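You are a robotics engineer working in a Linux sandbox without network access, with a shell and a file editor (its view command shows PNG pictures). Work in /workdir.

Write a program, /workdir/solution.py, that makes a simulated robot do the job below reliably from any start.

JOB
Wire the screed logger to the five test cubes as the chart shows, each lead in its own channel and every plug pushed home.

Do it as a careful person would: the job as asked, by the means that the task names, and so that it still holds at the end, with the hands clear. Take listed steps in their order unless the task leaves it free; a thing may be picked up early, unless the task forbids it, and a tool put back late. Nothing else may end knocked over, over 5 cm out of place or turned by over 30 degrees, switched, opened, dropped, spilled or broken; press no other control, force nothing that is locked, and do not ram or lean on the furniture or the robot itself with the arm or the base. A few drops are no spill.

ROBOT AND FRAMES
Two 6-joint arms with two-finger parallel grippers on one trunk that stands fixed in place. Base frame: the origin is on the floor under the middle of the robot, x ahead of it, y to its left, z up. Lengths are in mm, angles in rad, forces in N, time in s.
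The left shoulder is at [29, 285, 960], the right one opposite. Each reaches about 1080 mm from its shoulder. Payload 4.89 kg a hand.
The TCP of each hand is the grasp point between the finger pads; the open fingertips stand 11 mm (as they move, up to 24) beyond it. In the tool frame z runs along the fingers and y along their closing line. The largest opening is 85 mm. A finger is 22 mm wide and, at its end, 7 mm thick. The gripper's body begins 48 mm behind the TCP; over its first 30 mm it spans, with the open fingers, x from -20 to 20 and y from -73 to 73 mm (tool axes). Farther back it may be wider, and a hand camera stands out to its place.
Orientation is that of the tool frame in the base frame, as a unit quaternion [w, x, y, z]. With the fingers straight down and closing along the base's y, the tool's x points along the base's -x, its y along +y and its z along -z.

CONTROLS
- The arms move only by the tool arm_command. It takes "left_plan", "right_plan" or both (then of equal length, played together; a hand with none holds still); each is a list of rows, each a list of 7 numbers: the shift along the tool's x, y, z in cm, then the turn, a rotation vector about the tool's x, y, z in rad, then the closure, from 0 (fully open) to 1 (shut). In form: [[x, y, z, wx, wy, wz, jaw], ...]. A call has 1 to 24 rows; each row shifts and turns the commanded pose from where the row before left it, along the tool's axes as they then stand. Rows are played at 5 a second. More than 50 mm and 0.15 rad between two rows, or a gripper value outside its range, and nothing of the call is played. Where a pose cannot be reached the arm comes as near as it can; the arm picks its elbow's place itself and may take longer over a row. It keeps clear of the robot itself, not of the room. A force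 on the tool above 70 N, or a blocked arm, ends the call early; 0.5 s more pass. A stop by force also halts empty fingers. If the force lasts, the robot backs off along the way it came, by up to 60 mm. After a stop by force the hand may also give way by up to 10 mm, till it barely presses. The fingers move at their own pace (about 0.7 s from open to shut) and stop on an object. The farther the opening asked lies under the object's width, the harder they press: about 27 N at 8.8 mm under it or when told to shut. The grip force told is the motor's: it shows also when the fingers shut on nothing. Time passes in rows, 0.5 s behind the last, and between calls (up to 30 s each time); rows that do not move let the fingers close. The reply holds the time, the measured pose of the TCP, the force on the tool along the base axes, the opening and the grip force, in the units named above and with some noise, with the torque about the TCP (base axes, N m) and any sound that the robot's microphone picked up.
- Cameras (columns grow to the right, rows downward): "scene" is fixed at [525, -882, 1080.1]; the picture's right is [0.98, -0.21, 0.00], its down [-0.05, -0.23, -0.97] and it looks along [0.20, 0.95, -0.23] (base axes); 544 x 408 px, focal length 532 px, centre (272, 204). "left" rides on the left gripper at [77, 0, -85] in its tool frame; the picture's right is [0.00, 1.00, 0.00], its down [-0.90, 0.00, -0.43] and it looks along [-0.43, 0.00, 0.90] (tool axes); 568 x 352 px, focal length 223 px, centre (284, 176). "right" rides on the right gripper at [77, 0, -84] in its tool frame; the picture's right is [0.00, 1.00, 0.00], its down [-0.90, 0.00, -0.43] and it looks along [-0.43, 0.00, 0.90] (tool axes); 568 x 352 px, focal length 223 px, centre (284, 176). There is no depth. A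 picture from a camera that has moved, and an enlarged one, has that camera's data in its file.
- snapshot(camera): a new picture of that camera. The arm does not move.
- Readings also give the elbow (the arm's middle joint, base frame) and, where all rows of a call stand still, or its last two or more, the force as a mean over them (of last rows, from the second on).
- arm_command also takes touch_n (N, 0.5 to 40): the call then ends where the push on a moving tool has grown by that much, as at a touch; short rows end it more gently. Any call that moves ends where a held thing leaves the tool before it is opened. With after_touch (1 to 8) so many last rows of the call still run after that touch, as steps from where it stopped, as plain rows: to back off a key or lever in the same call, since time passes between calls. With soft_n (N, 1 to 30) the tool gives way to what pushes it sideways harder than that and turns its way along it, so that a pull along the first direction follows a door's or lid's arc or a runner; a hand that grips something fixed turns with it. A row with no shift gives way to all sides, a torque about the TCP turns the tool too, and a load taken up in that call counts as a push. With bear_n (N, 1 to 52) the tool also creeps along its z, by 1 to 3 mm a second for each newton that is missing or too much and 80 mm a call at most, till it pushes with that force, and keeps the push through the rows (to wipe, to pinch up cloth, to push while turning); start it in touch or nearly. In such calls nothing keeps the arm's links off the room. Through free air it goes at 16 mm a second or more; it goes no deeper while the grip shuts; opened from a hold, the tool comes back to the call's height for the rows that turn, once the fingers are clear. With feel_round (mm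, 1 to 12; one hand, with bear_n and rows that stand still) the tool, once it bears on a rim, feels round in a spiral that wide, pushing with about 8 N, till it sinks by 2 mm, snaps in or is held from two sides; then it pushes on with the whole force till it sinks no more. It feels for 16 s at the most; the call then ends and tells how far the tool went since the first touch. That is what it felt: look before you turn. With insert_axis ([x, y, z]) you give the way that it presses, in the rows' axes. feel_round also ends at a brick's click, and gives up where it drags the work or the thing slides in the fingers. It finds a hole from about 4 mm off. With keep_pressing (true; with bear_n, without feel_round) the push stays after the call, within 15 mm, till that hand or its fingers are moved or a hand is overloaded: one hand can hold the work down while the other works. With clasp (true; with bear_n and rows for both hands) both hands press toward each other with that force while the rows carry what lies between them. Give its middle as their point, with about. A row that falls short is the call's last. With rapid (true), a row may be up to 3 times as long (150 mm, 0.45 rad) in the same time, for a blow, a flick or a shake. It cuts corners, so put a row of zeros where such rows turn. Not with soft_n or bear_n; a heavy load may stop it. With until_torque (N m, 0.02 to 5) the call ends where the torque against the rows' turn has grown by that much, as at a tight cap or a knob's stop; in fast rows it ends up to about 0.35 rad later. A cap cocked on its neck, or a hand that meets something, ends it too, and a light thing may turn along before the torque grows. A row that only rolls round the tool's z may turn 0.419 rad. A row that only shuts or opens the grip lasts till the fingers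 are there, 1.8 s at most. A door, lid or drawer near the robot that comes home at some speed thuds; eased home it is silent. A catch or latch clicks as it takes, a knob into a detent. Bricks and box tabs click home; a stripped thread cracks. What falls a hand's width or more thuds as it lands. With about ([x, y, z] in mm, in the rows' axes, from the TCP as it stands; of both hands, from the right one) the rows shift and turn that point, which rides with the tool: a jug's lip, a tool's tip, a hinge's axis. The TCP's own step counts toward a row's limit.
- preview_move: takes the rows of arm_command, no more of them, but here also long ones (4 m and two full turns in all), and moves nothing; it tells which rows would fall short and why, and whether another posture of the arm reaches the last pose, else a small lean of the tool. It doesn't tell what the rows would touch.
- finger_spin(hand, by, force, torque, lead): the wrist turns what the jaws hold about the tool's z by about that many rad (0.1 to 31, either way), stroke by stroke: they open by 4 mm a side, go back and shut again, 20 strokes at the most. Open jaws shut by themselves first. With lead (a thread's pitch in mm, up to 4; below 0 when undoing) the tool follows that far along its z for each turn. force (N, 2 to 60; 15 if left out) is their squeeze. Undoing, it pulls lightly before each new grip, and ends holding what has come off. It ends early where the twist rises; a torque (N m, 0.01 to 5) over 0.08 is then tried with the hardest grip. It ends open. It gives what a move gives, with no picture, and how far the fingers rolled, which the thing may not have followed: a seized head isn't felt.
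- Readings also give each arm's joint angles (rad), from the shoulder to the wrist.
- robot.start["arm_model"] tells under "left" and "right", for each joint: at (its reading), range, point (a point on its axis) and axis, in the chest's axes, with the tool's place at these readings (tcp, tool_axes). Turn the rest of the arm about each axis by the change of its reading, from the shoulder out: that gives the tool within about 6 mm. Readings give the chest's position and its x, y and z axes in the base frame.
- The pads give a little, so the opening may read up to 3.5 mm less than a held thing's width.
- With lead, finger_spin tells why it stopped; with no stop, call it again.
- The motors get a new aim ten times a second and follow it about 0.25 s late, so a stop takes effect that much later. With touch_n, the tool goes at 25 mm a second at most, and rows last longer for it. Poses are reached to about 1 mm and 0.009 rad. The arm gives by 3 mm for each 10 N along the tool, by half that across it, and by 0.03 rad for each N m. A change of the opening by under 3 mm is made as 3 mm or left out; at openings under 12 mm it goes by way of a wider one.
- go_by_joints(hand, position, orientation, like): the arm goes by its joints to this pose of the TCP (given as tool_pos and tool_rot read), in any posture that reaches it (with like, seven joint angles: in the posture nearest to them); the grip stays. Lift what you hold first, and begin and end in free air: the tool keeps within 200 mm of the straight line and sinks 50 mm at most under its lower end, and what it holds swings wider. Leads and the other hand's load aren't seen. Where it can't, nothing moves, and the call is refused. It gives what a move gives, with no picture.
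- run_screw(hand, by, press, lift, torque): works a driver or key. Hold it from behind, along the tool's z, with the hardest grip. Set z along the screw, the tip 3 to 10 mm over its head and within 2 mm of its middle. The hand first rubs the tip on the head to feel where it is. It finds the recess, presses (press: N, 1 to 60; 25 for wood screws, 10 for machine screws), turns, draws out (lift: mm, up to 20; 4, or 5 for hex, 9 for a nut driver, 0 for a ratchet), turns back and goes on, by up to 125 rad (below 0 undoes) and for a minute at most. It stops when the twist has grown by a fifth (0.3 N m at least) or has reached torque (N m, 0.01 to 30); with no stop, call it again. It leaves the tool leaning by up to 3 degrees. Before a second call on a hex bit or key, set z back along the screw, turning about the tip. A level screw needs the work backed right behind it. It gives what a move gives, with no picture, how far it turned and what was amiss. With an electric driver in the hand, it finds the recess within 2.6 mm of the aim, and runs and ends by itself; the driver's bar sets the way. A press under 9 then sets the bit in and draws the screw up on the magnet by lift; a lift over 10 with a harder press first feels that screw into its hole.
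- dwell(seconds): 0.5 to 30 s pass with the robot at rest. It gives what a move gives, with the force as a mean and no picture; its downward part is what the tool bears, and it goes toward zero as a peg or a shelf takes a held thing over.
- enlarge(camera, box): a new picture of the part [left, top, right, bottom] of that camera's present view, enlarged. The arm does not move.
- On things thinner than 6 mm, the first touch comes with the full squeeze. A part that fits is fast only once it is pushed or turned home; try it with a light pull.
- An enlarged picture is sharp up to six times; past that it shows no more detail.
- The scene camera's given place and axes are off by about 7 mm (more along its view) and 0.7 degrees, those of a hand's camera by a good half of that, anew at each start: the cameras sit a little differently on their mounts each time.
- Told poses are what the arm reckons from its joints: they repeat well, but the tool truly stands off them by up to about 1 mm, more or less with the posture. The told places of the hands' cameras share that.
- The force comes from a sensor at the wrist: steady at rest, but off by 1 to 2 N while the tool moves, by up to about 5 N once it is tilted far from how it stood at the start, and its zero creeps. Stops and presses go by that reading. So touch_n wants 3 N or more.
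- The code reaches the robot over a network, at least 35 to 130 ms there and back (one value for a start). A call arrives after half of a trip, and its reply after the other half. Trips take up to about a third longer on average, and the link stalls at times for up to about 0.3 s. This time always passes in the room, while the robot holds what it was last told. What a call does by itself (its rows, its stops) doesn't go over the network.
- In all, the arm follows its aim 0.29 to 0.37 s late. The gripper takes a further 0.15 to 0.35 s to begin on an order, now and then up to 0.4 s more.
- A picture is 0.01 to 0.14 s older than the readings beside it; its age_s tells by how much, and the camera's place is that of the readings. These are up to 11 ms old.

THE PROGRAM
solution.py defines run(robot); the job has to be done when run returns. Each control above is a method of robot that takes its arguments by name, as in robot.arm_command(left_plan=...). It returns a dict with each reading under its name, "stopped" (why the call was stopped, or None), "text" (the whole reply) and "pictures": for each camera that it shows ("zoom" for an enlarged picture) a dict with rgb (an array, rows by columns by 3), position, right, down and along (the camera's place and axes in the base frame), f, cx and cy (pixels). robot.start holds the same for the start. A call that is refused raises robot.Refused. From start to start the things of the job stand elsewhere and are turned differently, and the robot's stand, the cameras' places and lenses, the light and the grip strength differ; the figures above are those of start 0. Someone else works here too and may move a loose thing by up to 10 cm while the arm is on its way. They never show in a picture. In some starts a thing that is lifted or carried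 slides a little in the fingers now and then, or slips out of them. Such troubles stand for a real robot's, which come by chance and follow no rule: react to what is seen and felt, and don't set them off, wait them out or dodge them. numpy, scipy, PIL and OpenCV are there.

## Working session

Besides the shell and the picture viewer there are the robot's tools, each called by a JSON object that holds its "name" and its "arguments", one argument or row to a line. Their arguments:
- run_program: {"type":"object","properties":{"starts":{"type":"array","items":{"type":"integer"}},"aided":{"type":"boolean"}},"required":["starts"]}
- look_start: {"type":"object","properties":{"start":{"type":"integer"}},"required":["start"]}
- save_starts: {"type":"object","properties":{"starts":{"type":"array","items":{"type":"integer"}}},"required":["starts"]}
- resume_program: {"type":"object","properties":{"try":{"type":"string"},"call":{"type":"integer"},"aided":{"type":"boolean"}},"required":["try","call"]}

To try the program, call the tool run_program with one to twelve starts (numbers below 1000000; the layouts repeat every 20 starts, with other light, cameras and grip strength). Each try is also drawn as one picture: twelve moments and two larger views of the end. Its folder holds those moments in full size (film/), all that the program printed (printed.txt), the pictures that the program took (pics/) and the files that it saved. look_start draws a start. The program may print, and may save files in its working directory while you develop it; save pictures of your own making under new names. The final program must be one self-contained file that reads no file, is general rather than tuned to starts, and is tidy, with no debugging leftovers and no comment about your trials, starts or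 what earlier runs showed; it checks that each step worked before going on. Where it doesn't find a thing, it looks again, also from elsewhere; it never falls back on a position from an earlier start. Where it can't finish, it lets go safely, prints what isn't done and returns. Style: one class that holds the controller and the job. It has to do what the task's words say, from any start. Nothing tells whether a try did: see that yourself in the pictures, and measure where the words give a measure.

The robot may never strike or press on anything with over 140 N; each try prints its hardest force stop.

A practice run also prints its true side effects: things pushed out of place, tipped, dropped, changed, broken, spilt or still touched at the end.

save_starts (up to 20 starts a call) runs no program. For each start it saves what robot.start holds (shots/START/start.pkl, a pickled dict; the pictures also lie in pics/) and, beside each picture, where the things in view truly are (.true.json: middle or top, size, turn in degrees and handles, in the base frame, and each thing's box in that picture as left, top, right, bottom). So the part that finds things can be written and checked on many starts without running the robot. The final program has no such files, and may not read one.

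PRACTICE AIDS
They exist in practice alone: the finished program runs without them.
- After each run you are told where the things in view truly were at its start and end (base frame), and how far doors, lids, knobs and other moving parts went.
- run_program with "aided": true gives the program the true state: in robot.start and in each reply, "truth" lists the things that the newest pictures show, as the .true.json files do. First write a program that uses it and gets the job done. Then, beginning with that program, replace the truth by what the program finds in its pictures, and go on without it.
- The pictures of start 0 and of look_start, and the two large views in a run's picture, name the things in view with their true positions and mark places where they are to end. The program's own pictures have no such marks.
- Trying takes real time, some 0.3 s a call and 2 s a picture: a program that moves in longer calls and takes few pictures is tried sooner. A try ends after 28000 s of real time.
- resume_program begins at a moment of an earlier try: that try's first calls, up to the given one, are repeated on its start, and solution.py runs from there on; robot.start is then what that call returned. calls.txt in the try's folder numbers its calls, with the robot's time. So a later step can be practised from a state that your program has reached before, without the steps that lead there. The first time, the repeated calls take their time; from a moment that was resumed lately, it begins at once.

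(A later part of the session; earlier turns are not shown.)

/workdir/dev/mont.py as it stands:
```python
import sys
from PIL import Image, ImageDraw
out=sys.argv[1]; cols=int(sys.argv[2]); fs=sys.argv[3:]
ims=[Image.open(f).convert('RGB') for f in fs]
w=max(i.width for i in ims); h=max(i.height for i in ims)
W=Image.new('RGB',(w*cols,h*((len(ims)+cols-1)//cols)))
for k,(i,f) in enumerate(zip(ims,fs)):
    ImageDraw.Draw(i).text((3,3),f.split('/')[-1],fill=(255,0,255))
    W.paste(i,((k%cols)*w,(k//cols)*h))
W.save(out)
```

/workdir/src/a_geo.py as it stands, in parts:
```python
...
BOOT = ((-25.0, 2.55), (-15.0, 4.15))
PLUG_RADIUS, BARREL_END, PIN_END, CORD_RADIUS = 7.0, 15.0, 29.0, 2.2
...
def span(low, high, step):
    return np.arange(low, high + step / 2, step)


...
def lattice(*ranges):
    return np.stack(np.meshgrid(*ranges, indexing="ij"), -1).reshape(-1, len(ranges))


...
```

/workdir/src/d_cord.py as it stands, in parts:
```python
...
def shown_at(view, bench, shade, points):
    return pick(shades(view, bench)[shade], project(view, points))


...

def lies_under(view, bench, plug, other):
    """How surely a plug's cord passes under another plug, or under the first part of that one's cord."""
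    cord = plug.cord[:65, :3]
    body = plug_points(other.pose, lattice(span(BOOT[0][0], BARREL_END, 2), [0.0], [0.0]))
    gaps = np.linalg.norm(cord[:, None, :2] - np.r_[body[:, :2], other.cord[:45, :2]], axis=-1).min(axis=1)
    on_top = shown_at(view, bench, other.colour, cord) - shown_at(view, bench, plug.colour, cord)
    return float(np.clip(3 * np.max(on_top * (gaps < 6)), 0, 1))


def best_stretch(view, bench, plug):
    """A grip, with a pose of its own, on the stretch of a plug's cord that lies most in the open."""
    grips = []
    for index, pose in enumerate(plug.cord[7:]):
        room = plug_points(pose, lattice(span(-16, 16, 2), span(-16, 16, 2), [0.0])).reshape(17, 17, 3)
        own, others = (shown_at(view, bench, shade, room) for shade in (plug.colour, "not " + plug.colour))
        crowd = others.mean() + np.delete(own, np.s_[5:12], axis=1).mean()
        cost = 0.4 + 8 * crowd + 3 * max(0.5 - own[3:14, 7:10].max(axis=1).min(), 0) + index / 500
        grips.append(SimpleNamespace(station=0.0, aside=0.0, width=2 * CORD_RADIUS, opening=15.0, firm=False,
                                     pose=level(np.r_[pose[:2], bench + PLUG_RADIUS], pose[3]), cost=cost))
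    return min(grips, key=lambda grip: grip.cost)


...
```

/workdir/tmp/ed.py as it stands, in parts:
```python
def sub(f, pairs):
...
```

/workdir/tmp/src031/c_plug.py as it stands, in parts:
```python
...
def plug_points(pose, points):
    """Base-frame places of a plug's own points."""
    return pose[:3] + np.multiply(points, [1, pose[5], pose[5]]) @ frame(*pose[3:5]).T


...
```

View /workdir/tmp/m.png

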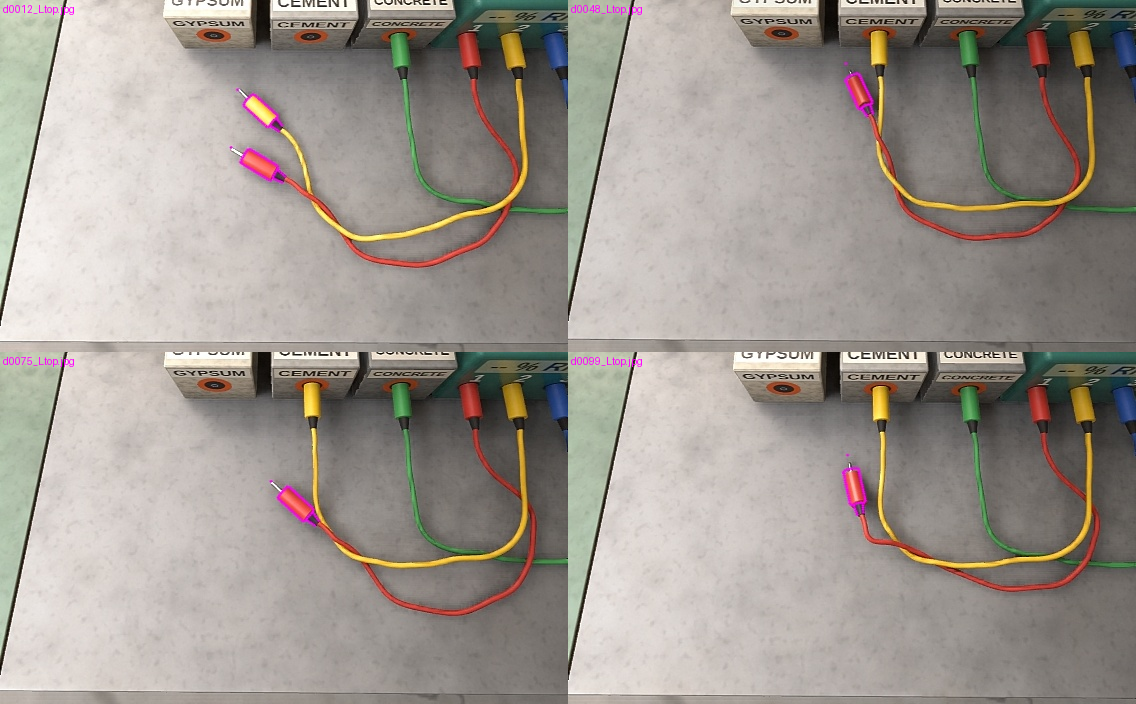

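```bash
cd /workdir/tmp; cat > e2.py <<'E'
from ed import sub
sub('../src/d_cord.py', [
("def lies_under(", "def best_stretch(", '''def lies_under(view, bench, plug, other):
    """How far a plug's cord would lift another plug, from 0 to 1: by passing under it, or under its
    cord close behind it."""
    cord = plug.cord[:65, :3]
    body = plug_points(other.pose, lattice(span(BOOT[0][0], BARREL_END, 2), [0.0], [0.0]))
    crossings = np.linalg.norm(cord[:, None, :2] - np.r_[body[:, :2], other.cord[:50, :2]], axis=-1) < 6
    nearness = np.r_[np.ones(len(body)), np.linspace(1, 0.2, 50)]
    on_top = shown_at(view, bench, other.colour, cord) - shown_at(view, bench, plug.colour, cord)
    return float(np.max(np.clip(3 * on_top, 0, 1)[:, None] * crossings * nearness))


'''),
])
E
cat ed.py; python e2.py && cd .. && sed -n 66,88p src/d_cord.py && dev/build.sh quiet
```

```text
def sub(f, pairs):
    s=open(f).read()
    for p in pairs:
        if len(p)==2:
            assert s.count(p[0])==1,(s.count(p[0]),p[0]); s=s.replace(*p)
        else:
            a=s.index(p[0]); b=s.index(p[1],a); s=s[:a]+p[2]+s[b:]
    open(f,'w').write(s)


def lies_under(view, bench, plug, other):
    """How far a plug's cord would lift another plug, from 0 to 1: by passing under it, or under its
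    cord close behind it."""
    cord = plug.cord[:65, :3]
    body = plug_points(other.pose, lattice(span(BOOT[0][0], BARREL_END, 2), [0.0], [0.0]))
    crossings = np.linalg.norm(cord[:, None, :2] - np.r_[body[:, :2], other.cord[:50, :2]], axis=-1) < 6
    nearness = np.r_[np.ones(len(body)), np.linspace(1, 0.2, 50)]
    on_top = shown_at(view, bench, other.colour, cord) - shown_at(view, bench, plug.colour, cord)
    return float(np.max(np.clip(3 * on_top, 0, 1)[:, None] * crossings * nearness))


def best_stretch(view, bench, plug):
    """A grip, with a pose of its own, on the stretch of a plug's cord that lies most in the open."""
    grips = []
    for index, pose in enumerate(plug.cord[7:]):
        room = plug_points(pose, lattice(span(-16, 16, 2), span(-16, 16, 2), [0.0])).reshape(17, 17, 3)
        own, others = (shown_at(view, bench, shade, room) for shade in (plug.colour, "not " + plug.colour))
        crowd = others.mean() + np.delete(own, np.s_[5:12], axis=1).mean()
        cost = 0.4 + 8 * crowd + 3 * max(0.5 - own[3:14, 7:10].max(axis=1).min(), 0) + index / 500
        grips.append(SimpleNamespace(station=0.0, aside=0.0, width=2 * CORD_RADIUS, opening=15.0, firm=False,
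                                     pose=level(np.r_[pose[:2], bench + PLUG_RADIUS], pose[3]), cost=cost))
1665 lines
```

{"name": "run_program", "arguments": {
  "starts": [316,317,319,336,337,339,356,357,303,305,311,314]
}}

```text
start 316: the program ran to its end; ended at 861 s after 469 calls; force stops 0; side effects: none; picture: runs/034_start316/film.png
truly, at the start (base frame, mm): red lead middle [734.0, 211.0, 744.0]; red plug middle [812.0, 278.0, 747.0], turned -67.0 degrees; red plug middle [836.0, 223.0, 747.0], turned -67.0 degrees; yellow lead middle [611.0, 398.0, 729.0]; yellow plug middle [711.0, 406.0, 747.0], turned -102.0 degrees; yellow plug middle [699.0, 346.0, 747.0], turned -102.0 degrees; blue lead middle [655.0, -179.0, 741.0]; blue plug middle [748.0, -134.0, 747.0], turned -81.0 degrees; blue plug middle [757.0, -192.0, 747.0], turned -81.0 degrees; green lead middle [701.0, 162.0, 743.0]; green plug middle [804.0, 149.0, 747.0], turned -113.0 degrees; green plug middle [779.0, 95.0, 747.0], turned -114.0 degrees; white lead middle [740.0, -83.0, 743.0]; white plug middle [819.0, -18.0, 747.0], turned -67.0 degrees; white plug middle [843.0, -73.0, 747.0], turned -67.0 degrees
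truly, at the end (base frame, mm): red lead middle [797.0, 224.0, 762.0]; red plug middle [876.0, 359.0, 775.0], turned -89.0 degrees; red plug middle [876.0, 136.0, 775.0], turned -90.0 degrees; yellow lead middle [781.0, 186.0, 758.0]; yellow plug middle [876.0, 274.0, 775.0], turned -90.0 degrees; yellow plug middle [876.0, 98.0, 775.0], turned -90.0 degrees; blue lead middle [785.0, -47.0, 760.0]; blue plug middle [876.0, 59.0, 775.0], turned -90.0 degrees; blue plug middle [876.0, -154.0, 775.0], turned -90.0 degrees; green lead middle [796.0, 99.0, 759.0]; green plug middle [876.0, 196.0, 775.0], turned -90.0 degrees; green plug middle [876.0, 22.0, 775.0], turned -90.0 degrees; white lead middle [780.0, -47.0, 756.0]; white plug middle [876.0, -16.0, 775.0], turned -90.0 degrees; white plug middle [876.0, -76.0, 775.0], turned -90.0 degrees; felt buffer middle [783.0, 620.0, 764.0], turned -90.0 degrees
[469 t860] END hhhhhhhhhh wL gR wR bR bL >rR gL rR yR rL yL

start 317: the program ran to its end; ended at 900 s after 499 calls; force stops 0; side effects: none; picture: runs/034_start317/film.png
truly, at the start (base frame, mm): red lead middle [603.0, 63.0, 741.0]; red plug middle [710.0, 56.0, 747.0], turned -109.0 degrees; red plug middle [681.0, 1.0, 747.0], turned -113.0 degrees; yellow lead middle [691.0, 82.0, 744.0]; yellow plug middle [784.0, 131.0, 747.0], turned -77.0 degrees; yellow plug middle [792.0, 72.0, 747.0], turned -80.0 degrees; blue lead middle [587.0, -379.0, 738.0]; blue plug middle [685.0, -350.0, 747.0], turned -90.0 degrees; blue plug middle [685.0, -408.0, 747.0], turned -90.0 degrees; green lead middle [675.0, -66.0, 743.0]; green plug middle [777.0, -35.0, 747.0], turned -94.0 degrees; green plug middle [773.0, -94.0, 747.0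], turned -94.0 degrees; white lead middle [667.0, -231.0, 743.0]; white plug middle [770.0, -225.0, 747.0], turned -103.0 degrees; white plug middle [756.0, -283.0, 747.0], turned -103.0 degrees; mortar cube middle [865.0, -360.0, 775.0], turned -100.0 degrees
truly, at the end (base frame, mm): red lead middle [739.0, 47.0, 757.0]; red plug middle [826.0, 160.0, 775.0], turned -90.0 degrees; red plug middle [826.0, -64.0, 775.0], turned -90.0 degrees; yellow lead middle [732.0, -15.0, 755.0]; yellow plug middle [826.0, 74.0, 775.0], turned -90.0 degrees; yellow plug middle [826.0, -102.0, 775.0], turned -90.0 degrees; blue lead middle [737.0, -247.0, 759.0]; blue plug middle [826.0, -140.0, 775.0], turned -90.0 degrees; blue plug middle [826.0, -361.0, 775.0], turned -91.0 degrees; green lead middle [731.0, -97.0, 756.0]; green plug middle [826.0, -4.0, 775.0], turned -90.0 degrees; green plug middle [826.0, -178.0, 775.0], turned -90.0 degrees; white lead middle [730.0, -247.0, 755.0]; white plug middle [826.0, -216.0, 775.0], turned -90.0 degrees; white plug middle [826.0, -276.0, 775.0], turned -90.0 degrees; mortar cube middle [874.0, -361.0, 775.0], turned -90.0 degrees
[499 t900] END hhhhhhhhhh wR wL bL bR >rR @-28 DRAG gR gL rR >rL yR rL yL

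start 319: the program ran to its end; ended at 1201 s after 654 calls; force stops 0; side effects: none; picture: runs/034_start319/film.png
truly, at the start (base frame, mm): red lead middle [658.0, 91.0, 744.0]; red plug middle [753.0, 131.0, 747.0], turned -84.0 degrees; red plug middle [759.0, 70.0, 747.0], turned -84.0 degrees; yellow lead middle [683.0, 186.0, 743.0]; yellow plug middle [760.0, 254.0, 747.0], turned -66.0 degrees; yellow plug middle [785.0, 199.0, 747.0], turned -65.0 degrees; blue lead middle [629.0, -214.0, 742.0]; blue plug middle [731.0, -230.0, 747.0], turned -116.0 degrees; blue plug middle [704.0, -283.0, 747.0], turned -116.0 degrees; green lead middle [678.0, 16.0, 744.0]; green plug middle [780.0, 20.0, 747.0], turned -104.0 degrees; green plug middle [767.0, -38.0, 747.0], turned -105.0 degrees; white lead middle [617.0, -172.0, 743.0]; white plug middle [700.0, -105.0, 747.0], turned -69.0 degrees; white plug middle [715.0, -162.0, 747.0], turned -67.0 degrees; leveller cube middle [873.0, -176.0, 775.0], turned -90.0 degrees
truly, at the end (base frame, mm): red lead middle [736.0, 133.0, 753.0]; red plug middle [825.0, 249.0, 775.0], turned -88.0 degrees; red plug middle [825.0, 39.0, 775.0], turned -90.0 degrees; yellow lead middle [734.0, 90.0, 756.0]; yellow plug middle [826.0, 174.0, 775.0], turned -90.0 degrees; yellow plug middle [826.0, 1.0, 775.0], turned -90.0 degrees; blue lead middle [735.0, -145.0, 760.0]; blue plug middle [826.0, -38.0, 775.0], turned -89.0 degrees; blue plug middle [826.0, -254.0, 775.0], turned -90.0 degrees; green lead middle [732.0, 3.0, 754.0]; green plug middle [826.0, 96.0, 775.0], turned -90.0 degrees; green plug middle [826.0, -75.0, 775.0], turned -90.0 degrees; white lead middle [729.0,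 -151.0, 756.0]; white plug middle [826.0, -114.0, 775.0], turned -90.0 degrees; white plug middle [826.0, -177.0, 775.0], turned -90.0 degrees; gypsum cube middle [873.0, 250.0, 775.0], turned -88.0 degrees
[654 t1201] END hhhhhhhhhh >bL wR wL gR bL bR >gL rR >yL rL gL !lead is caught.! gL !lead is caught.! socke sockh socke sockh socke sockh socke sockh gL @12 yR yL gL

start 336: the program ran to its end; ended at 936 s after 512 calls; force stops 0; side effects: none; picture: runs/034_start336/film.png
truly, at the start (base frame, mm): red lead middle [734.0, 211.0, 744.0]; red plug middle [812.0, 278.0, 747.0], turned -67.0 degrees; red plug middle [836.0, 223.0, 747.0], turned -67.0 degrees; yellow lead middle [611.0, 398.0, 729.0]; yellow plug middle [711.0, 406.0, 747.0], turned -102.0 degrees; yellow plug middle [699.0, 346.0, 747.0], turned -102.0 degrees; blue lead middle [655.0, -179.0, 741.0]; blue plug middle [748.0, -134.0, 747.0], turned -81.0 degrees; blue plug middle [757.0, -192.0, 747.0], turned -81.0 degrees; green lead middle [701.0, 162.0, 743.0]; green plug middle [804.0, 149.0, 747.0], turned -113.0 degrees; green plug middle [779.0, 95.0, 747.0], turned -114.0 degrees; white lead middle [740.0, -83.0, 743.0]; white plug middle [819.0, -18.0, 747.0], turned -67.0 degrees; white plug middle [843.0, -73.0, 747.0], turned -67.0 degrees; gypsum cube middle [919.0, 359.0, 775.0], turned -86.0 degrees
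truly, at the end (base frame, mm): red lead middle [788.0, 245.0, 757.0]; red plug middle [876.0, 358.0, 775.0], turned -90.0 degrees; red plug middle [876.0, 136.0, 775.0], turned -90.0 degrees; yellow lead middle [782.0, 188.0, 756.0]; yellow plug middle [876.0, 273.0, 775.0], turned -90.0 degrees; yellow plug middle [876.0, 98.0, 775.0], turned -90.0 degrees; blue lead middle [785.0, -46.0, 759.0]; blue plug middle [876.0, 59.0, 775.0], turned -89.0 degrees; blue plug middle [876.0, -154.0, 775.0], turned -90.0 degrees; green lead middle [781.0, 106.0, 754.0]; green plug middle [876.0, 196.0, 775.0], turned -90.0 degrees; green plug middle [876.0, 22.0, 775.0], turned -90.0 degrees; white lead middle [780.0, -47.0, 756.0]; white plug middle [876.0, -16.0, 775.0], turned -90.0 degrees; white plug middle [876.0, -76.0, 775.0], turned -90.0 degrees; gypsum cube middle [924.0, 359.0, 775.0], turned -90.0 degrees
[512 t936] END hhhhhhhhhh wL gR wR bR bL sockp sockh rL yR sockp sockh yL rR gL DRAG gL @12 sockp sockh gL

start 337: the program ran to its end; ended at 899 s after 501 calls; force stops 0; side effects: none; picture: runs/034_start337/film.png
truly, at the start (base frame, mm): red lead middle [603.0, 62.0, 741.0]; red plug middle [711.0, 56.0, 747.0], turned -109.0 degrees; red plug middle [681.0, 1.0, 747.0], turned -113.0 degrees; yellow lead middle [691.0, 82.0, 744.0]; yellow plug middle [784.0, 130.0, 747.0], turned -77.0 degrees; yellow plug middle [792.0, 72.0, 747.0], turned -80.0 degrees; blue lead middle [587.0, -379.0, 738.0]; blue plug middle [684.0, -350.0, 747.0], turned -90.0 degrees; blue plug middle [684.0, -408.0, 747.0], turned -90.0 degrees; green lead middle [675.0, -66.0, 743.0]; green plug middle [777.0, -35.0, 747.0], turned -94.0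 degrees; green plug middle [773.0, -95.0, 747.0], turned -94.0 degrees; white lead middle [667.0, -231.0, 743.0]; white plug middle [770.0, -225.0, 747.0], turned -103.0 degrees; white plug middle [756.0, -283.0, 747.0], turned -103.0 degrees; gypsum cube middle [863.0, 160.0, 775.0], turned -91.0 degrees
truly, at the end (base frame, mm): red lead middle [739.0, 45.0, 756.0]; red plug middle [826.0, 160.0, 775.0], turned -90.0 degrees; red plug middle [826.0, -64.0, 775.0], turned -90.0 degrees; yellow lead middle [732.0, -16.0, 755.0]; yellow plug middle [826.0, 74.0, 775.0], turned -90.0 degrees; yellow plug middle [826.0, -102.0, 775.0], turned -90.0 degrees; blue lead middle [737.0, -249.0, 759.0]; blue plug middle [826.0, -140.0, 775.0], turned -90.0 degrees; blue plug middle [826.0, -362.0, 775.0], turned -91.0 degrees; green lead middle [731.0, -97.0, 756.0]; green plug middle [826.0, -4.0, 775.0], turned -90.0 degrees; green plug middle [826.0, -178.0, 775.0], turned -90.0 degrees; white lead middle [730.0, -247.0, 755.0]; white plug middle [826.0, -216.0, 775.0], turned -90.0 degrees; white plug middle [826.0, -276.0, 775.0], turned -90.0 degrees; mortar cube middle [874.0, -362.0, 775.0], turned -90.0 degrees
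[501 t899] END hhhhhhhhhh wR wL bL bR >rR @-28 DRAG gR gL rR >rL yR rL yL

start 339: the program ran to its end; ended at 916 s after 507 calls; force stops 0; side effects: none; picture: runs/034_start339/film.png
truly, at the start (base frame, mm): red lead middle [658.0, 91.0, 744.0]; red plug middle [753.0, 131.0, 747.0], turned -84.0 degrees; red plug middle [759.0, 70.0, 747.0], turned -84.0 degrees; yellow lead middle [683.0, 186.0, 743.0]; yellow plug middle [760.0, 254.0, 747.0], turned -66.0 degrees; yellow plug middle [785.0, 199.0, 747.0], turned -65.0 degrees; blue lead middle [629.0, -214.0, 742.0]; blue plug middle [731.0, -230.0, 747.0], turned -116.0 degrees; blue plug middle [704.0, -283.0, 747.0], turned -116.0 degrees; green lead middle [678.0, 16.0, 744.0]; green plug middle [780.0, 20.0, 747.0], turned -104.0 degrees; green plug middle [767.0, -38.0, 747.0], turned -105.0 degrees; white lead middle [617.0, -172.0, 743.0]; white plug middle [700.0, -105.0, 747.0], turned -69.0 degrees; white plug middle [715.0, -162.0, 747.0], turned -67.0 degrees; mortar cube middle [873.0, -254.0, 775.0], turned -90.0 degrees
truly, at the end (base frame, mm): red lead middle [737.0, 131.0, 756.0]; red plug middle [826.0, 251.0, 775.0], turned -89.0 degrees; red plug middle [826.0, 36.0, 775.0], turned -90.0 degrees; yellow lead middle [734.0, 95.0, 756.0]; yellow plug middle [826.0, 174.0, 775.0], turned -90.0 degrees; yellow plug middle [826.0, -2.0, 775.0], turned -90.0 degrees; blue lead middle [735.0, -146.0, 761.0]; blue plug middle [826.0, -40.0, 775.0], turned -90.0 degrees; blue plug middle [826.0, -254.0, 775.0], turned -90.0 degrees; green lead middle [733.0, -1.0, 755.0]; green plug middle [826.0, 95.0, 775.0], turned -90.0 degrees; green plug middle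 [826.0, -78.0, 775.0], turned -90.0 degrees; white lead middle [730.0, -147.0, 756.0]; white plug middle [826.0, -116.0, 775.0], turned -90.0 degrees; white plug middle [826.0, -176.0, 775.0], turned -90.0 degrees; mortar cube middle [874.0, -254.0, 775.0], turned -90.0 degrees
[507 t916] END hhhhhhhhhh >bL wR wL gR bL bR >gL rR >yL rL gL yR yL

start 356: the program ran to its end; ended at 860 s after 469 calls; force stops 0; side effects: none; picture: runs/034_start356/film.png
truly, at the start (base frame, mm): red lead middle [734.0, 211.0, 744.0]; red plug middle [812.0, 278.0, 747.0], turned -67.0 degrees; red plug middle [836.0, 223.0, 747.0], turned -67.0 degrees; yellow lead middle [611.0, 398.0, 729.0]; yellow plug middle [711.0, 406.0, 747.0], turned -102.0 degrees; yellow plug middle [699.0, 346.0, 747.0], turned -102.0 degrees; blue lead middle [655.0, -179.0, 741.0]; blue plug middle [748.0, -134.0, 747.0], turned -81.0 degrees; blue plug middle [757.0, -192.0, 747.0], turned -81.0 degrees; green lead middle [701.0, 162.0, 743.0]; green plug middle [804.0, 149.0, 747.0], turned -113.0 degrees; green plug middle [779.0, 95.0, 747.0], turned -114.0 degrees; white lead middle [740.0, -83.0, 743.0]; white plug middle [819.0, -18.0, 747.0], turned -67.0 degrees; white plug middle [843.0, -73.0, 747.0], turned -67.0 degrees
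truly, at the end (base frame, mm): red lead middle [797.0, 224.0, 761.0]; red plug middle [876.0, 358.0, 775.0], turned -89.0 degrees; red plug middle [876.0, 136.0, 775.0], turned -90.0 degrees; yellow lead middle [781.0, 186.0, 757.0]; yellow plug middle [876.0, 273.0, 775.0], turned -90.0 degrees; yellow plug middle [876.0, 98.0, 775.0], turned -90.0 degrees; blue lead middle [785.0, -47.0, 760.0]; blue plug middle [876.0, 59.0, 775.0], turned -90.0 degrees; blue plug middle [876.0, -154.0, 775.0], turned -91.0 degrees; green lead middle [796.0, 98.0, 759.0]; green plug middle [876.0, 196.0, 775.0], turned -90.0 degrees; green plug middle [876.0, 22.0, 775.0], turned -90.0 degrees; white lead middle [779.0, -47.0, 756.0]; white plug middle [876.0, -16.0, 775.0], turned -90.0 degrees; white plug middle [876.0, -76.0, 775.0], turned -90.0 degrees; felt buffer middle [783.0, 620.0, 764.0], turned -90.0 degrees
[469 t860] END hhhhhhhhhh wL gR wR bR bL >rR gL rR yR rL yL

start 357: the program ran to its end; ended at 904 s after 496 calls; force stops 0; side effects: none; picture: runs/034_start357/film.png
truly, at the start (base frame, mm): red lead middle [603.0, 62.0, 741.0]; red plug middle [711.0, 56.0, 747.0], turned -109.0 degrees; red plug middle [681.0, 1.0, 747.0], turned -113.0 degrees; yellow lead middle [691.0, 82.0, 744.0]; yellow plug middle [784.0, 130.0, 747.0], turned -77.0 degrees; yellow plug middle [792.0, 72.0, 747.0], turned -80.0 degrees; blue lead middle [587.0, -379.0, 738.0]; blue plug middle [684.0, -350.0, 747.0], turned -90.0 degrees; blue plug middle [684.0, -408.0, 747.0], turned -90.0 degrees; green lead middle [675.0, -66.0, 743.0]; green plug middle [777.0, -35.0, 747.0], turned -94.0 degrees; green plug middle [773.0, -95.0, 747.0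], turned -94.0 degrees; white lead middle [667.0, -231.0, 743.0]; white plug middle [770.0, -225.0, 747.0], turned -103.0 degrees; white plug middle [756.0, -283.0, 747.0], turned -103.0 degrees; mortar cube middle [865.0, -361.0, 775.0], turned -100.0 degrees
truly, at the end (base frame, mm): red lead middle [739.0, 45.0, 757.0]; red plug middle [826.0, 159.0, 775.0], turned -90.0 degrees; red plug middle [826.0, -64.0, 775.0], turned -90.0 degrees; yellow lead middle [732.0, -15.0, 755.0]; yellow plug middle [826.0, 74.0, 775.0], turned -90.0 degrees; yellow plug middle [826.0, -102.0, 775.0], turned -90.0 degrees; blue lead middle [737.0, -248.0, 759.0]; blue plug middle [826.0, -140.0, 775.0], turned -90.0 degrees; blue plug middle [826.0, -361.0, 775.0], turned -90.0 degrees; green lead middle [731.0, -98.0, 756.0]; green plug middle [826.0, -4.0, 775.0], turned -90.0 degrees; green plug middle [826.0, -178.0, 775.0], turned -90.0 degrees; white lead middle [730.0, -246.0, 755.0]; white plug middle [826.0, -216.0, 775.0], turned -90.0 degrees; white plug middle [826.0, -276.0, 775.0], turned -90.0 degrees; mortar cube middle [874.0, -361.0, 775.0], turned -90.0 degrees
[496 t904] END hhhhhhhhhh wL wR bL bR gR gL rR @12 rR >rL yR rL yL

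start 303: the program ran to its end; ended at 813 s after 452 calls; force stops 0; side effects: none; picture: runs/034_start303/film.png
truly, at the start (base frame, mm): red lead middle [703.0, 93.0, 744.0]; red plug middle [772.0, 168.0, 747.0], turned -61.0 degrees; red plug middle [808.0, 111.0, 747.0], turned -65.0 degrees; yellow lead middle [645.0, 294.0, 739.0]; yellow plug middle [740.0, 333.0, 747.0], turned -84.0 degrees; yellow plug middle [746.0, 275.0, 747.0], turned -84.0 degrees; blue lead middle [682.0, -261.0, 744.0]; blue plug middle [782.0, -239.0, 747.0], turned -94.0 degrees; blue plug middle [779.0, -299.0, 747.0], turned -94.0 degrees; green lead middle [706.0, 50.0, 744.0]; green plug middle [807.0, 21.0, 747.0], turned -122.0 degrees; green plug middle [772.0, -28.0, 747.0], turned -122.0 degrees; white lead middle [676.0, -168.0, 742.0]; white plug middle [762.0, -111.0, 747.0], turned -73.0 degrees; white plug middle [780.0, -169.0, 747.0], turned -73.0 degrees; gypsum cube middle [923.0, 252.0, 775.0], turned -90.0 degrees
truly, at the end (base frame, mm): red lead middle [798.0, 152.0, 757.0]; red plug middle [876.0, 251.0, 775.0], turned -89.0 degrees; red plug middle [876.0, 36.0, 775.0], turned -90.0 degrees; yellow lead middle [782.0, 85.0, 756.0]; yellow plug middle [876.0, 173.0, 775.0], turned -90.0 degrees; yellow plug middle [876.0, -2.0, 775.0], turned -90.0 degrees; blue lead middle [785.0, -144.0, 760.0]; blue plug middle [876.0, -40.0, 775.0], turned -90.0 degrees; blue plug middle [876.0, -254.0, 775.0], turned -90.0 degrees; green lead middle [793.0, 40.0, 761.0]; green plug middle [876.0, 96.0, 775.0], turned -90.0 degrees; green plug middle [876.0, -78.0, 775.0], turned -91.0 degrees; white lead middle [780.0, -146.0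, 756.0]; white plug middle [876.0, -116.0, 775.0], turned -90.0 degrees; white plug middle [876.0, -176.0, 775.0], turned -90.0 degrees
[452 t813] END hhhhhhhhhh rL >gL rR gL gR yR yL wR wL bL bR

start 305: the program ran to its end; ended at 838 s after 465 calls; force stops 0; side effects: none; picture: runs/034_start305/film.png
truly, at the start (base frame, mm): red lead middle [666.0, 247.0, 744.0]; red plug middle [768.0, 236.0, 747.0], turned -114.0 degrees; red plug middle [744.0, 181.0, 747.0], turned -113.0 degrees; yellow lead middle [653.0, 277.0, 743.0]; yellow plug middle [722.0, 362.0, 747.0], turned -55.0 degrees; yellow plug middle [747.0, 302.0, 747.0], turned -56.0 degrees; blue lead middle [644.0, -198.0, 743.0]; blue plug middle [750.0, -195.0, 747.0], turned -102.0 degrees; blue plug middle [729.0, -250.0, 747.0], turned -108.0 degrees; green lead middle [679.0, 111.0, 743.0]; green plug middle [781.0, 112.0, 747.0], turned -106.0 degrees; green plug middle [765.0, 55.0, 747.0], turned -106.0 degrees; white lead middle [655.0, -64.0, 743.0]; white plug middle [729.0, 5.0, 747.0], turned -63.0 degrees; white plug middle [758.0, -48.0, 747.0], turned -63.0 degrees; gypsum cube middle [873.0, 352.0, 775.0], turned -90.0 degrees
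truly, at the end (base frame, mm): red lead middle [738.0, 243.0, 754.0]; red plug middle [826.0, 352.0, 775.0], turned -90.0 degrees; red plug middle [826.0, 136.0, 775.0], turned -90.0 degrees; yellow lead middle [732.0, 187.0, 757.0]; yellow plug middle [826.0, 274.0, 775.0], turned -90.0 degrees; yellow plug middle [826.0, 98.0, 775.0], turned -90.0 degrees; blue lead middle [737.0, -51.0, 760.0]; blue plug middle [826.0, 60.0, 775.0], turned -89.0 degrees; blue plug middle [826.0, -166.0, 775.0], turned -90.0 degrees; green lead middle [732.0, 109.0, 755.0]; green plug middle [826.0, 195.0, 775.0], turned -90.0 degrees; green plug middle [826.0, 22.0, 775.0], turned -90.0 degrees; white lead middle [730.0, -46.0, 756.0]; white plug middle [826.0, -16.0, 775.0], turned -90.0 degrees; white plug middle [826.0, -76.0, 775.0], turned -90.0 degrees; dark stain pot middle [663.0, 665.0, 763.0], turned -90.0 degrees
[465 t838] END hhhhhhhhhh wR wL gR bL bR >gL rR gL yR yL rL

start 311: the program ran to its end; ended at 937 s after 509 calls; force stops 0; side effects: none; picture: runs/034_start311/film.png
truly, at the start (base frame, mm): red lead middle [661.0, 5.0, 741.0]; red plug middle [749.0, 47.0, 747.0], turned -81.0 degrees; red plug middle [765.0, -8.0, 747.0], turned -82.0 degrees; yellow lead middle [736.0, 144.0, 743.0]; yellow plug middle [819.0, 204.0, 747.0], turned -71.0 degrees; yellow plug middle [839.0, 147.0, 747.0], turned -71.0 degrees; blue lead middle [714.0, -453.0, 743.0]; blue plug middle [784.0, -378.0, 747.0], turned -60.0 degrees; blue plug middle [814.0, -429.0, 747.0], turned -60.0 degrees; green lead middle [688.0, -133.0, 744.0]; green plug middle [780.0, -87.0, 747.0], turned -78.0 degrees; green plug middle [787.0, -137.0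, 747.0], turned -74.0 degrees; white lead middle [686.0, -172.0, 743.0]; white plug middle [790.0, -187.0, 747.0], turned -114.0 degrees; white plug middle [762.0, -240.0, 747.0], turned -117.0 degrees
truly, at the end (base frame, mm): red lead middle [787.0, 41.0, 756.0]; red plug middle [876.0, 152.0, 775.0], turned -90.0 degrees; red plug middle [876.0, -64.0, 775.0], turned -90.0 degrees; yellow lead middle [781.0, -10.0, 757.0]; yellow plug middle [876.0, 73.0, 775.0], turned -90.0 degrees; yellow plug middle [876.0, -102.0, 775.0], turned -90.0 degrees; blue lead middle [785.0, -244.0, 761.0]; blue plug middle [876.0, -140.0, 775.0], turned -90.0 degrees; blue plug middle [876.0, -354.0, 775.0], turned -90.0 degrees; green lead middle [782.0, -99.0, 758.0]; green plug middle [876.0, -4.0, 775.0], turned -90.0 degrees; green plug middle [876.0, -178.0, 775.0], turned -90.0 degrees; white lead middle [780.0, -240.0, 756.0]; white plug middle [876.0, -216.0, 775.0], turned -90.0 degrees; white plug middle [876.0, -276.0, 775.0], turned -90.0 degrees; dark stain pot middle [713.0, 465.0, 763.0], turned -90.0 degrees
[509 t937] END hhhhhhhhhh wR gR >gL rR >wL @-28 wL gL bL bR >rL yR yL rL

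start 314: the program ran to its end; ended at 941 s after 511 calls; force stops 0; side effects: none; picture: runs/034_start314/film.png
truly, at the start (base frame, mm): red lead middle [662.0, 138.0, 744.0]; red plug middle [753.0, 184.0, 747.0], turned -80.0 degrees; red plug middle [765.0, 125.0, 747.0], turned -82.0 degrees; yellow lead middle [588.0, 290.0, 738.0]; yellow plug middle [688.0, 310.0, 747.0], turned -95.0 degrees; yellow plug middle [683.0, 252.0, 747.0], turned -95.0 degrees; blue lead middle [608.0, -313.0, 741.0]; blue plug middle [692.0, -256.0, 747.0], turned -73.0 degrees; blue plug middle [710.0, -311.0, 747.0], turned -73.0 degrees; green lead middle [646.0, 19.0, 746.0]; green plug middle [744.0, 22.0, 747.0], turned -106.0 degrees; green plug middle [737.0, -34.0, 747.0], turned -104.0 degrees; white lead middle [673.0, -96.0, 743.0]; white plug middle [775.0, -77.0, 747.0], turned -98.0 degrees; white plug middle [766.0, -136.0, 747.0], turned -97.0 degrees; gypsum cube middle [862.0, 255.0, 775.0], turned -86.0 degrees
truly, at the end (base frame, mm): red lead middle [738.0, 144.0, 755.0]; red plug middle [826.0, 255.0, 775.0], turned -90.0 degrees; red plug middle [826.0, 36.0, 775.0], turned -91.0 degrees; yellow lead middle [731.0, 84.0, 756.0]; yellow plug middle [826.0, 174.0, 775.0], turned -90.0 degrees; yellow plug middle [826.0, -2.0, 775.0], turned -90.0 degrees; blue lead middle [735.0, -145.0, 760.0]; blue plug middle [826.0, -40.0, 775.0], turned -90.0 degrees; blue plug middle [826.0, -254.0, 775.0], turned -90.0 degrees; green lead middle [732.0, 9.0, 755.0]; green plug middle [826.0, 96.0, 775.0], turned -90.0 degrees; green plug middle [826.0, -78.0, 775.0], turned -91.0 degrees; white lead middle [730.0, -146.0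, 756.0]; white plug middle [826.0, -116.0, 775.0], turned -90.0 degrees; white plug middle [826.0, -176.0, 775.0], turned -90.0 degrees; gypsum cube middle [874.0, 255.0, 775.0], turned -90.0 degrees
[511 t941] END hhhhhhhhhh wR wL gR bL bR >rR gL rR NOSNAP-FAST sockp sockp againrR yR rL yL sockp sockh
```

```bash
cd /workdir; grep -v '^   ' runs/034_start319/log.txt | grep -E 'ACT|plug |SETBACK|state|DRAG|SOCKET|under|logger|cube' | cut -c1-170 | sed -n '38,100p'; echo; grep -n -A44 'ACT rR' runs/034_start314/log.txt | tail -48 | cut -c1-200
```

```text
[314 t564] plug red [690.6  24.2 747.3] [22.7 -0.7] 1.00 met 0.88 clutter 0.00 grip (-4, 0.0, 21.0) true None
[343 t624] state eeehhhehhh r1.00/0.00/30 y1.00/0.00/27 g0.99/0.94/36 y1.00/0.00/24
[343 t624] under 
[343 t624] ACT >yL
[349 t631] plug yellow [757.8 253.8 746.6] [24.6  1.3] 1.00 met 0.95 clutter 0.00 grip (-4, 0.0, 21.0) true None
[369 t674] state eeehhhehhh r1.00/0.00/30 y1.00/0.00/3 g1.00/1.07/36 y0.99/0.00/0
[369 t674] under 
[369 t674] ACT rL
[375 t682] plug red [714.6 105.8 746.6] [30.7  1.2] 1.01 met 0.68 clutter 0.00 grip (-4, 0.0, 21.0) true None
[405 t746] state heehhhehhh y1.00/0.00/3 g1.00/0.00/45 y0.97/0.00/0
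[405 t746] under 
[405 t746] ACT gL
[411 t753] plug green [747.1  67.  748.5] [43.4 -5.3] 0.99 met 0.58 clutter 0.01 grip (-4, 0.0, 21.0) true None
[418 t768] SETBACK Setback: the lead is caught.
[430 t790] state heehhhehhh y1.00/0.00/3 g0.96/0.06/51 y0.97/0.00/0
[430 t790] under 
[430 t790] ACT gL
[436 t797] plug green [739.   66.4 748.2] [49.6 -4. ] 0.99 met 0.91 clutter 0.02 grip (-4, 0.0, 21.0) true None
[443 t811] SETBACK Setback: the lead is caught.
[455 t832] SOCKET far red home -> empty 0.10 0.00 9.32
[458 t837] logger [817.1 -48.3 774.3] yaw 14.32 dx -20.29
[465 t850] logger [819.3 -46.8 774.3] yaw 12.61 dx -18.09
[472 t863] logger [822.4 -45.1 774.3] yaw 10.89 dx -14.98
[479 t876] logger [825.6 -42.9 774.3] yaw 8.02 dx -11.79
[486 t889] logger [829.  -40.8 774.3] yaw 5.73 dx -8.31
[493 t902] logger [835.6 -37.7 774.3] yaw 1.72 dx -1.71
[497 t911] SOCKET near red home -> home 0.99 0.80 -0.73
[497 t911] SOCKET far blue home -> empty 0.25 -0.15 10.80
[501 t919] logger [836.  -37.9 774.3] yaw 1.15 dx -1.33
[508 t932] logger [837.6 -36.9 774.3] yaw 0.57 dx 0.20
[511 t935] SOCKET near blue home -> home 0.97 0.77 -0.58
[511 t935] SOCKET far green home -> empty 0.29 -0.17 4.09
[514 t938] logger [837.7 -36.9 774.3] yaw 0.57 dx 0.39
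[517 t941] SOCKET near green home -> home 0.95 0.71 -0.21
[517 t941] SOCKET far white home -> empty 0.30 -0.15 11.73
[520 t944] logger [837.8 -36.9 774.3] yaw 0.57 dx 0.42
[523 t947] SOCKET near white home -> home 0.97 0.82 -0.16
[523 t947] state heehhhehhh y1.00/0.00/3 g0.98/0.00/57 y0.98/0.00/0
[523 t947] under 
[523 t947] ACT gL
[530 t957] plug green [738.9  65.1 747.4] [57.2 -7.5] 1.01 met 0.85 clutter 0.17 grip (12, 0.0, 21.0) true None
[549 t999] state heehhhehhh y1.00/0.00/3 g1.00/0.00/30 y0.98/0.00/0
[549 t999] under 
[549 t999] ACT yR
[555 t1006] plug yellow [781.2 204.9 747.1] [0.4 1. ] 1.01 met 0.98 clutter 0.00 grip (-4, 0.0, 21.0) true None
[585 t1074] state heehhhhhhh y1.00/0.00/81 g0.99/0.00/39
[585 t1074] under 
[585 t1074] ACT yL
[591 t1081] plug yellow [764.7 266.3 747.2] [79.4  1.3] 1.00 met 0.95 clutter 0.00 grip (-4, 0.0, 21.0) true None
[620 t1139] state hhehhhhhhh g1.00/0.00/36
[620 t1139] under 
[620 t1139] ACT gL
[626 t1146] plug green [782.7  80.4 748.1] [34.7 -3.7] 1.01 met 0.67 clutter 0.00 grip (-4, 0.0, 21.0) true None

473:[322 t576] ACT rR
474-[323 t576] hand left 0.24 [783.3 178.2 746.5] 45.00 -> [830.6  35.3 774.4]
475-   324 t580.1 left n=11 {} pos [817.2, 213.2, 875.3] F [-0.2, 0.6, -0.3] op 85.3  
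476-   325 t581.3 left n=2 {} pos [817.2, 213.0, 875.7] F [-0.2, 0.5, 0.1] op 85.3  
477-   look 326 left [1.2034, 2.5833, 5.5833, 0.0102, 0.0049, -0.0014]
478-   327 t583.1 left n=4 {} pos [767.7, 163.2, 838.1] F [-0.5, 1.1, 0.4] op 21.3  
479-   look 328 left [1.2034, 2.5833, 5.5833, 0.0102, 0.0049, -0.0014]
480-[328 t583] plug red [783.3 178.1 748.1] [43.5 -1.6] 1.00 met 0.85 clutter 0.03 grip (-4, -1.1, 18.8) true None
481-   329 t584.7 left n=2 {} pos [767.8, 163.4, 838.0] F [-0.3, 0.5, 0.3] op 29.2  
482-   330 t587.8 left n=7 {'touch_n': 5} pos [775.5, 169.7, 785.5] F [0.0, 1.2, 0.8] op 18.4  
483-   331 t589.0 left n=2 {} pos [775.3, 169.6, 783.3] F [0.1, 0.5, 0.3] op 18.4  
484-   332 t592.1 left n=14 {'touch_n': 3.5} pos [778.3, 170.9, 771.3] F [0.6, 0.6, 1.3] op 18.4 stopped in row 13 (left hand): the force on the tool changed 
485-   333 t593.3 left n=2 {} pos [777.9, 171.4, 771.5] F [0.4, 0.3, 0.3] op 18.4  
486-   334 t594.8 left n=2 {} pos [777.9, 171.4, 771.5] F [0.0, 0.4, 0.4] op 14.0  
487-[334 t595] grip miss(tool) [-0.5 -0.  -3.6] op 14.00 force 34.80
488-   335 t596.0 left n=2 {'touch_n': 12} pos [776.9, 170.7, 777.6] F [0.2, 0.5, 0.0] op 14.0  
489-   336 t598.0 left n=4 {'touch_n': 4.5} pos [756.9, 151.9, 777.0] F [0.6, 1.0, -0.2] op 13.5  
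490-   338 t609.3 left n=27 {'touch_n': 4.5} pos [785.7, 36.1, 792.4] F [-0.2, 0.8, 0.6] op 13.5  
491-   look 339 left [1.2034, 2.5833, 5.5833, 0.0102, 0.0049, -0.0014]
492-[339 t609] held [-2.7  0.5 23.8] d [ 0.6  0.5 -0.9] ang [2.6 0.5] 1.00 met 0.91 1 true-est None
493-   340 t610.8 left n=3 {'touch_n': 4} pos [793.8, 35.9, 791.6] F [0.1, 1.5, 0.5] op 13.5  
494-   341 t613.3 left n=20 {'touch_n': 3} pos [799.5, 35.5, 791.8] F [-0.6, 1.1, 0.5] op 13.5 stopped in row 10 (left hand): the force on the tool changed 
495-   look 342 left [1.2034, 2.5833, 5.5833, 0.0102, 0.0049, -0.0014]
496-[342 t613] held [-2.4  0.1 23.5] d [ 0.3 -0.3 -0.4] ang [ 0.2 -0.1] 1.00 met 0.89 1 true-est None
497-[342 t613] hole by [0.  0.3 6.8] vs survey [-1.3  0.3  1.3] score 0.96
498-   343 t614.7 left n=3 {} pos [796.2, 35.4, 792.0] F [0.2, 0.9, 0.2] op 13.5  
499-   344 t616.1 left n=3 {} pos [797.7, 36.2, 798.4] F [0.0, 0.7, 0.3] op 13.5  
500-   345 t619.0 left n=11 {'touch_n': 10} pos [803.4, 35.7, 798.4] F [-5.5, 3.3, 2.1] op 13.5  
501-   346 t621.6 left n=9 {'touch_n': 28.0} pos [809.9, 36.0, 798.1] F [-18.7, 5.3, 2.9] op 13.5  
502-   347 t622.9 left n=3 {'touch_n': 28.0} pos [810.4, 35.9, 797.8] F [-25.6, 6.1, 4.0] op 13.5  
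503-   348 t624.3 left n=3 {'touch_n': 28.0} pos [811.8, 35.8, 797.4] F [-28.5, 5.7, 4.8] op 13.5  
504-   349 t625.7 left n=3 {} pos [811.5, 35.9, 797.5] F [-11.6, 3.1, 2.7] op 13.5  
505-   350 t627.5 left n=22 {'touch_n': 3.5} pos [810.8, 36.3, 798.2] F [-0.2, 1.0, 1.2] op 13.5 stopped in row 6 (left hand): the force on the tool changed  
506-   351 t628.9 left n=3 {'touch_n': 28.0} pos [810.9, 36.2, 798.3] F [-5.4, 2.6, 3.3] op 13.5  
507-   352 t630.2 left n=3 {'touch_n': 28.0} pos [811.0, 36.2, 798.3] F [-11.8, 3.3, 3.8] op 13.5  
508-   353 t631.6 left n=3 {'touch_n': 28.0} pos [811.2, 36.2, 798.2] F [-17.9, 3.6, 5.2] op 13.5  
509-   354 t632.9 left n=3 {'touch_n': 28.0} pos [811.4, 36.6, 798.0] F [-24.2, 4.2, 5.9] op 13.5  
510-   355 t634.3 left n=3 {} pos [811.2, 36.6, 797.7] F [-11.5, 3.0, 4.3] op 13.5  
511-   356 t636.3 left n=2 {} pos [811.1, 36.6, 797.9] F [-0.2, 1.0, 0.8] op 23.2  
512-   357 t638.0 left n=5 {} pos [804.3, 37.5, 841.2] F [-0.2, 0.9, 0.6] op 23.2  
513-[357 t638] inserted red NO SNAP
514-   358 t641.6 left n=14 {} pos [560.8, 420.5, 1018.9] F [-0.1, 0.9, 0.3] op 23.2  
515-   359 t644.9 right n=13 {} pos [770.6, -40.6, 914.3] F [0.1, -2.6, -0.5] op 85.3  
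516-   360 t646.1 right n=2 {} pos [770.6, -40.7, 914.3] F [0.1, -2.6, -0.2] op 85.3  
517-   look 361 right [1.3352, 2.2287, 5.7852, -0.0033, 0.0015, -0.0002]
```

```bash
cd /workdir; ls runs/034_start319/*Ltop.jpg | tr '\n' ' '; python dev/mont.py tmp/m.png 2 runs/034_start319/d0{369,405,430,455,549,585}_Ltop.jpg; grep -A44 '\[405 t746\] ACT' runs/034_start319/log.txt | cut -c1-170 | grep -v 'socket\|look'; grep -A22 '\[430 t790\] ACT' runs/034_start319/log.txt | cut -c1-170 | grep -v 'socket\|look' | tail -8
```

```text
runs/034_start319/d0081_Ltop.jpg runs/034_start319/d0107_Ltop.jpg runs/034_start319/d0142_Ltop.jpg runs/034_start319/d0176_Ltop.jpg runs/034_start319/d0211_Ltop.jpg runs/034_start319/d0247_Ltop.jpg runs/034_start319/d0282_Ltop.jpg runs/034_start319/d0308_Ltop.jpg runs/034_start319/d0343_Ltop.jpg runs/034_start319/d0369_Ltop.jpg runs/034_start319/d0405_Ltop.jpg runs/034_start319/d0430_Ltop.jpg runs/034_start319/d0455_Ltop.jpg runs/034_start319/d0549_Ltop.jpg runs/034_start319/d0585_Ltop.jpg runs/034_start319/d0620_Ltop.jpg runs/034_start319/d0654_Ltop.jpg [405 t746] ACT gL
[406 t746] hand left 0.24 [746.3  65.2 746.3] 45.00 -> [830.5  96.3 774.4]
   407 t750.1 left n=12 {} pos [779.8, 99.0, 875.6] F [-0.9, -0.2, -0.4] op 84.8  
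   408 t751.3 left n=2 {} pos [779.3, 99.9, 875.9] F [-0.8, 0.0, -0.6] op 84.8  
   410 t753.1 left n=4 {} pos [733.7, 55.6, 838.1] F [-1.4, 0.0, -0.9] op 20.8  
[411 t753] plug green [747.1  67.  748.5] [43.4 -5.3] 0.99 met 0.58 clutter 0.01 grip (-4, 0.0, 21.0) true None
   412 t756.4 left n=7 {'touch_n': 5} pos [740.5, 60.8, 787.0] F [-0.9, 0.2, -0.8] op 20.8  
   413 t757.6 left n=2 {} pos [740.3, 60.8, 784.8] F [-0.9, -0.1, -0.5] op 20.8  
   414 t761.1 left n=14 {'touch_n': 3.5} pos [742.8, 62.2, 766.3] F [-0.8, 0.5, -1.2] op 20.8  
   415 t762.9 left n=2 {} pos [742.8, 62.2, 766.2] F [-0.7, 0.4, -1.1] op 13.6  
[415 t763] grip miss(tool) [-0.1 -0.5  2.7] op 13.60 force 40.80
   416 t764.0 left n=2 {'touch_n': 12} pos [741.6, 61.2, 772.1] F [-1.1, 0.0, -2.0] op 13.6  
   417 t766.1 left n=4 {'touch_n': 4.5} pos [725.1, 44.1, 771.8] F [0.7, 0.6, -0.8] op 13.6 stopped in row 4 (left hand): the force on the tool changed  
   418 t767.6 left n=4 {'touch_n': 4.5} pos [733.3, 51.8, 771.6] F [-0.8, -0.1, -1.6] op 13.6  
[418 t768] SETBACK Setback: the lead is caught.
   419 t769.1 left n=5 {'touch_n': 3.5} pos [733.6, 51.7, 766.5] F [-0.5, 0.5, -0.2] op 13.6 stopped in row 4 (left hand): the force on the tool changed  
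   420 t770.5 left n=2 {} pos [733.6, 51.7, 766.6] F [-0.8, 0.7, -0.7] op 23.2  
   421 t772.2 left n=5 {} pos [725.8, 43.9, 810.1] F [-0.5, 0.4, -1.7] op 23.2  
   422 t776.0 left n=15 {} pos [558.8, 419.9, 1019.0] F [-0.7, -0.1, -0.8] op 23.2  
   423 t778.5 left n=9 {} pos [777.7, 196.0, 980.1] F [-1.0, -0.4, -1.3] op 23.2  
   424 t780.5 left n=2 {} pos [777.8, 196.1, 979.9] F [-1.0, -0.1, -1.1] op 85.1  
   426 t783.2 left n=9 {} pos [560.3, 420.5, 1020.4] F [-0.5, -0.2, -1.6] op 85.1  
   427 t785.9 right n=9 {} pos [779.5, -197.1, 980.8] F [0.1, 0.3, 0.7] op 84.8  
   428 t787.0 right n=2 {} pos [779.4, -197.3, 981.2] F [0.1, 0.3, 0.7] op 84.8  
   430 t789.7 right n=9 {} pos [560.9, -420.3, 1020.5] F [0.9, 0.7, 0.8] op 84.8  
[430 t790] state heehhhehhh y1.00/0.00/3 g0.96/0.06/51 y0.97/0.00/0
[430 t790] under 
[430 t790] ACT gL
[431 t790] hand left 0.24 [739.2  64.7 746.3] 51.00 -> [830.5  96.3 774.4]
   432 t794.0 left n=12 {} pos [769.2, 102.4, 875.3] F [-0.9, 0.3, -1.3] op 85.1  
   433 t795.1 left n=2 {} pos [769.3, 102.7, 875.5] F [-1.1, 0.3, -1.6] op 85.1  
   443 t810.9 left n=3 {'touch_n': 4.5} pos [719.6, 51.6, 772.7] F [2.4, 0.4, -0.2] op 14.1  
[443 t811] SETBACK Setback: the lead is caught.
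   444 t812.3 left n=5 {'touch_n': 3.5} pos [720.0, 51.3, 770.0] F [2.1, 0.8, -0.4] op 14.1 stopped in row 4 (left hand): the force on the tool changed  
   445 t813.8 left n=2 {} pos [718.0, 51.6, 769.2] F [0.2, 0.0, -1.3] op 23.7  
   446 t815.4 left n=4 {} pos [711.8, 43.5, 813.0] F [1.7, 0.6, -2.8] op 23.7  
   447 t818.9 left n=14 {} pos [560.5, 420.5, 1020.8] F [-1.2, -0.5, -1.2] op 23.2  heard: thud
   448 t821.5 left n=9 {} pos [779.2, 196.2, 980.4] F [-1.5, -0.8, -1.4] op 23.2  
   449 t823.2 left n=2 {} pos [779.2, 196.3, 980.9] F [-1.4, -0.6, -1.2] op 85.1  
```

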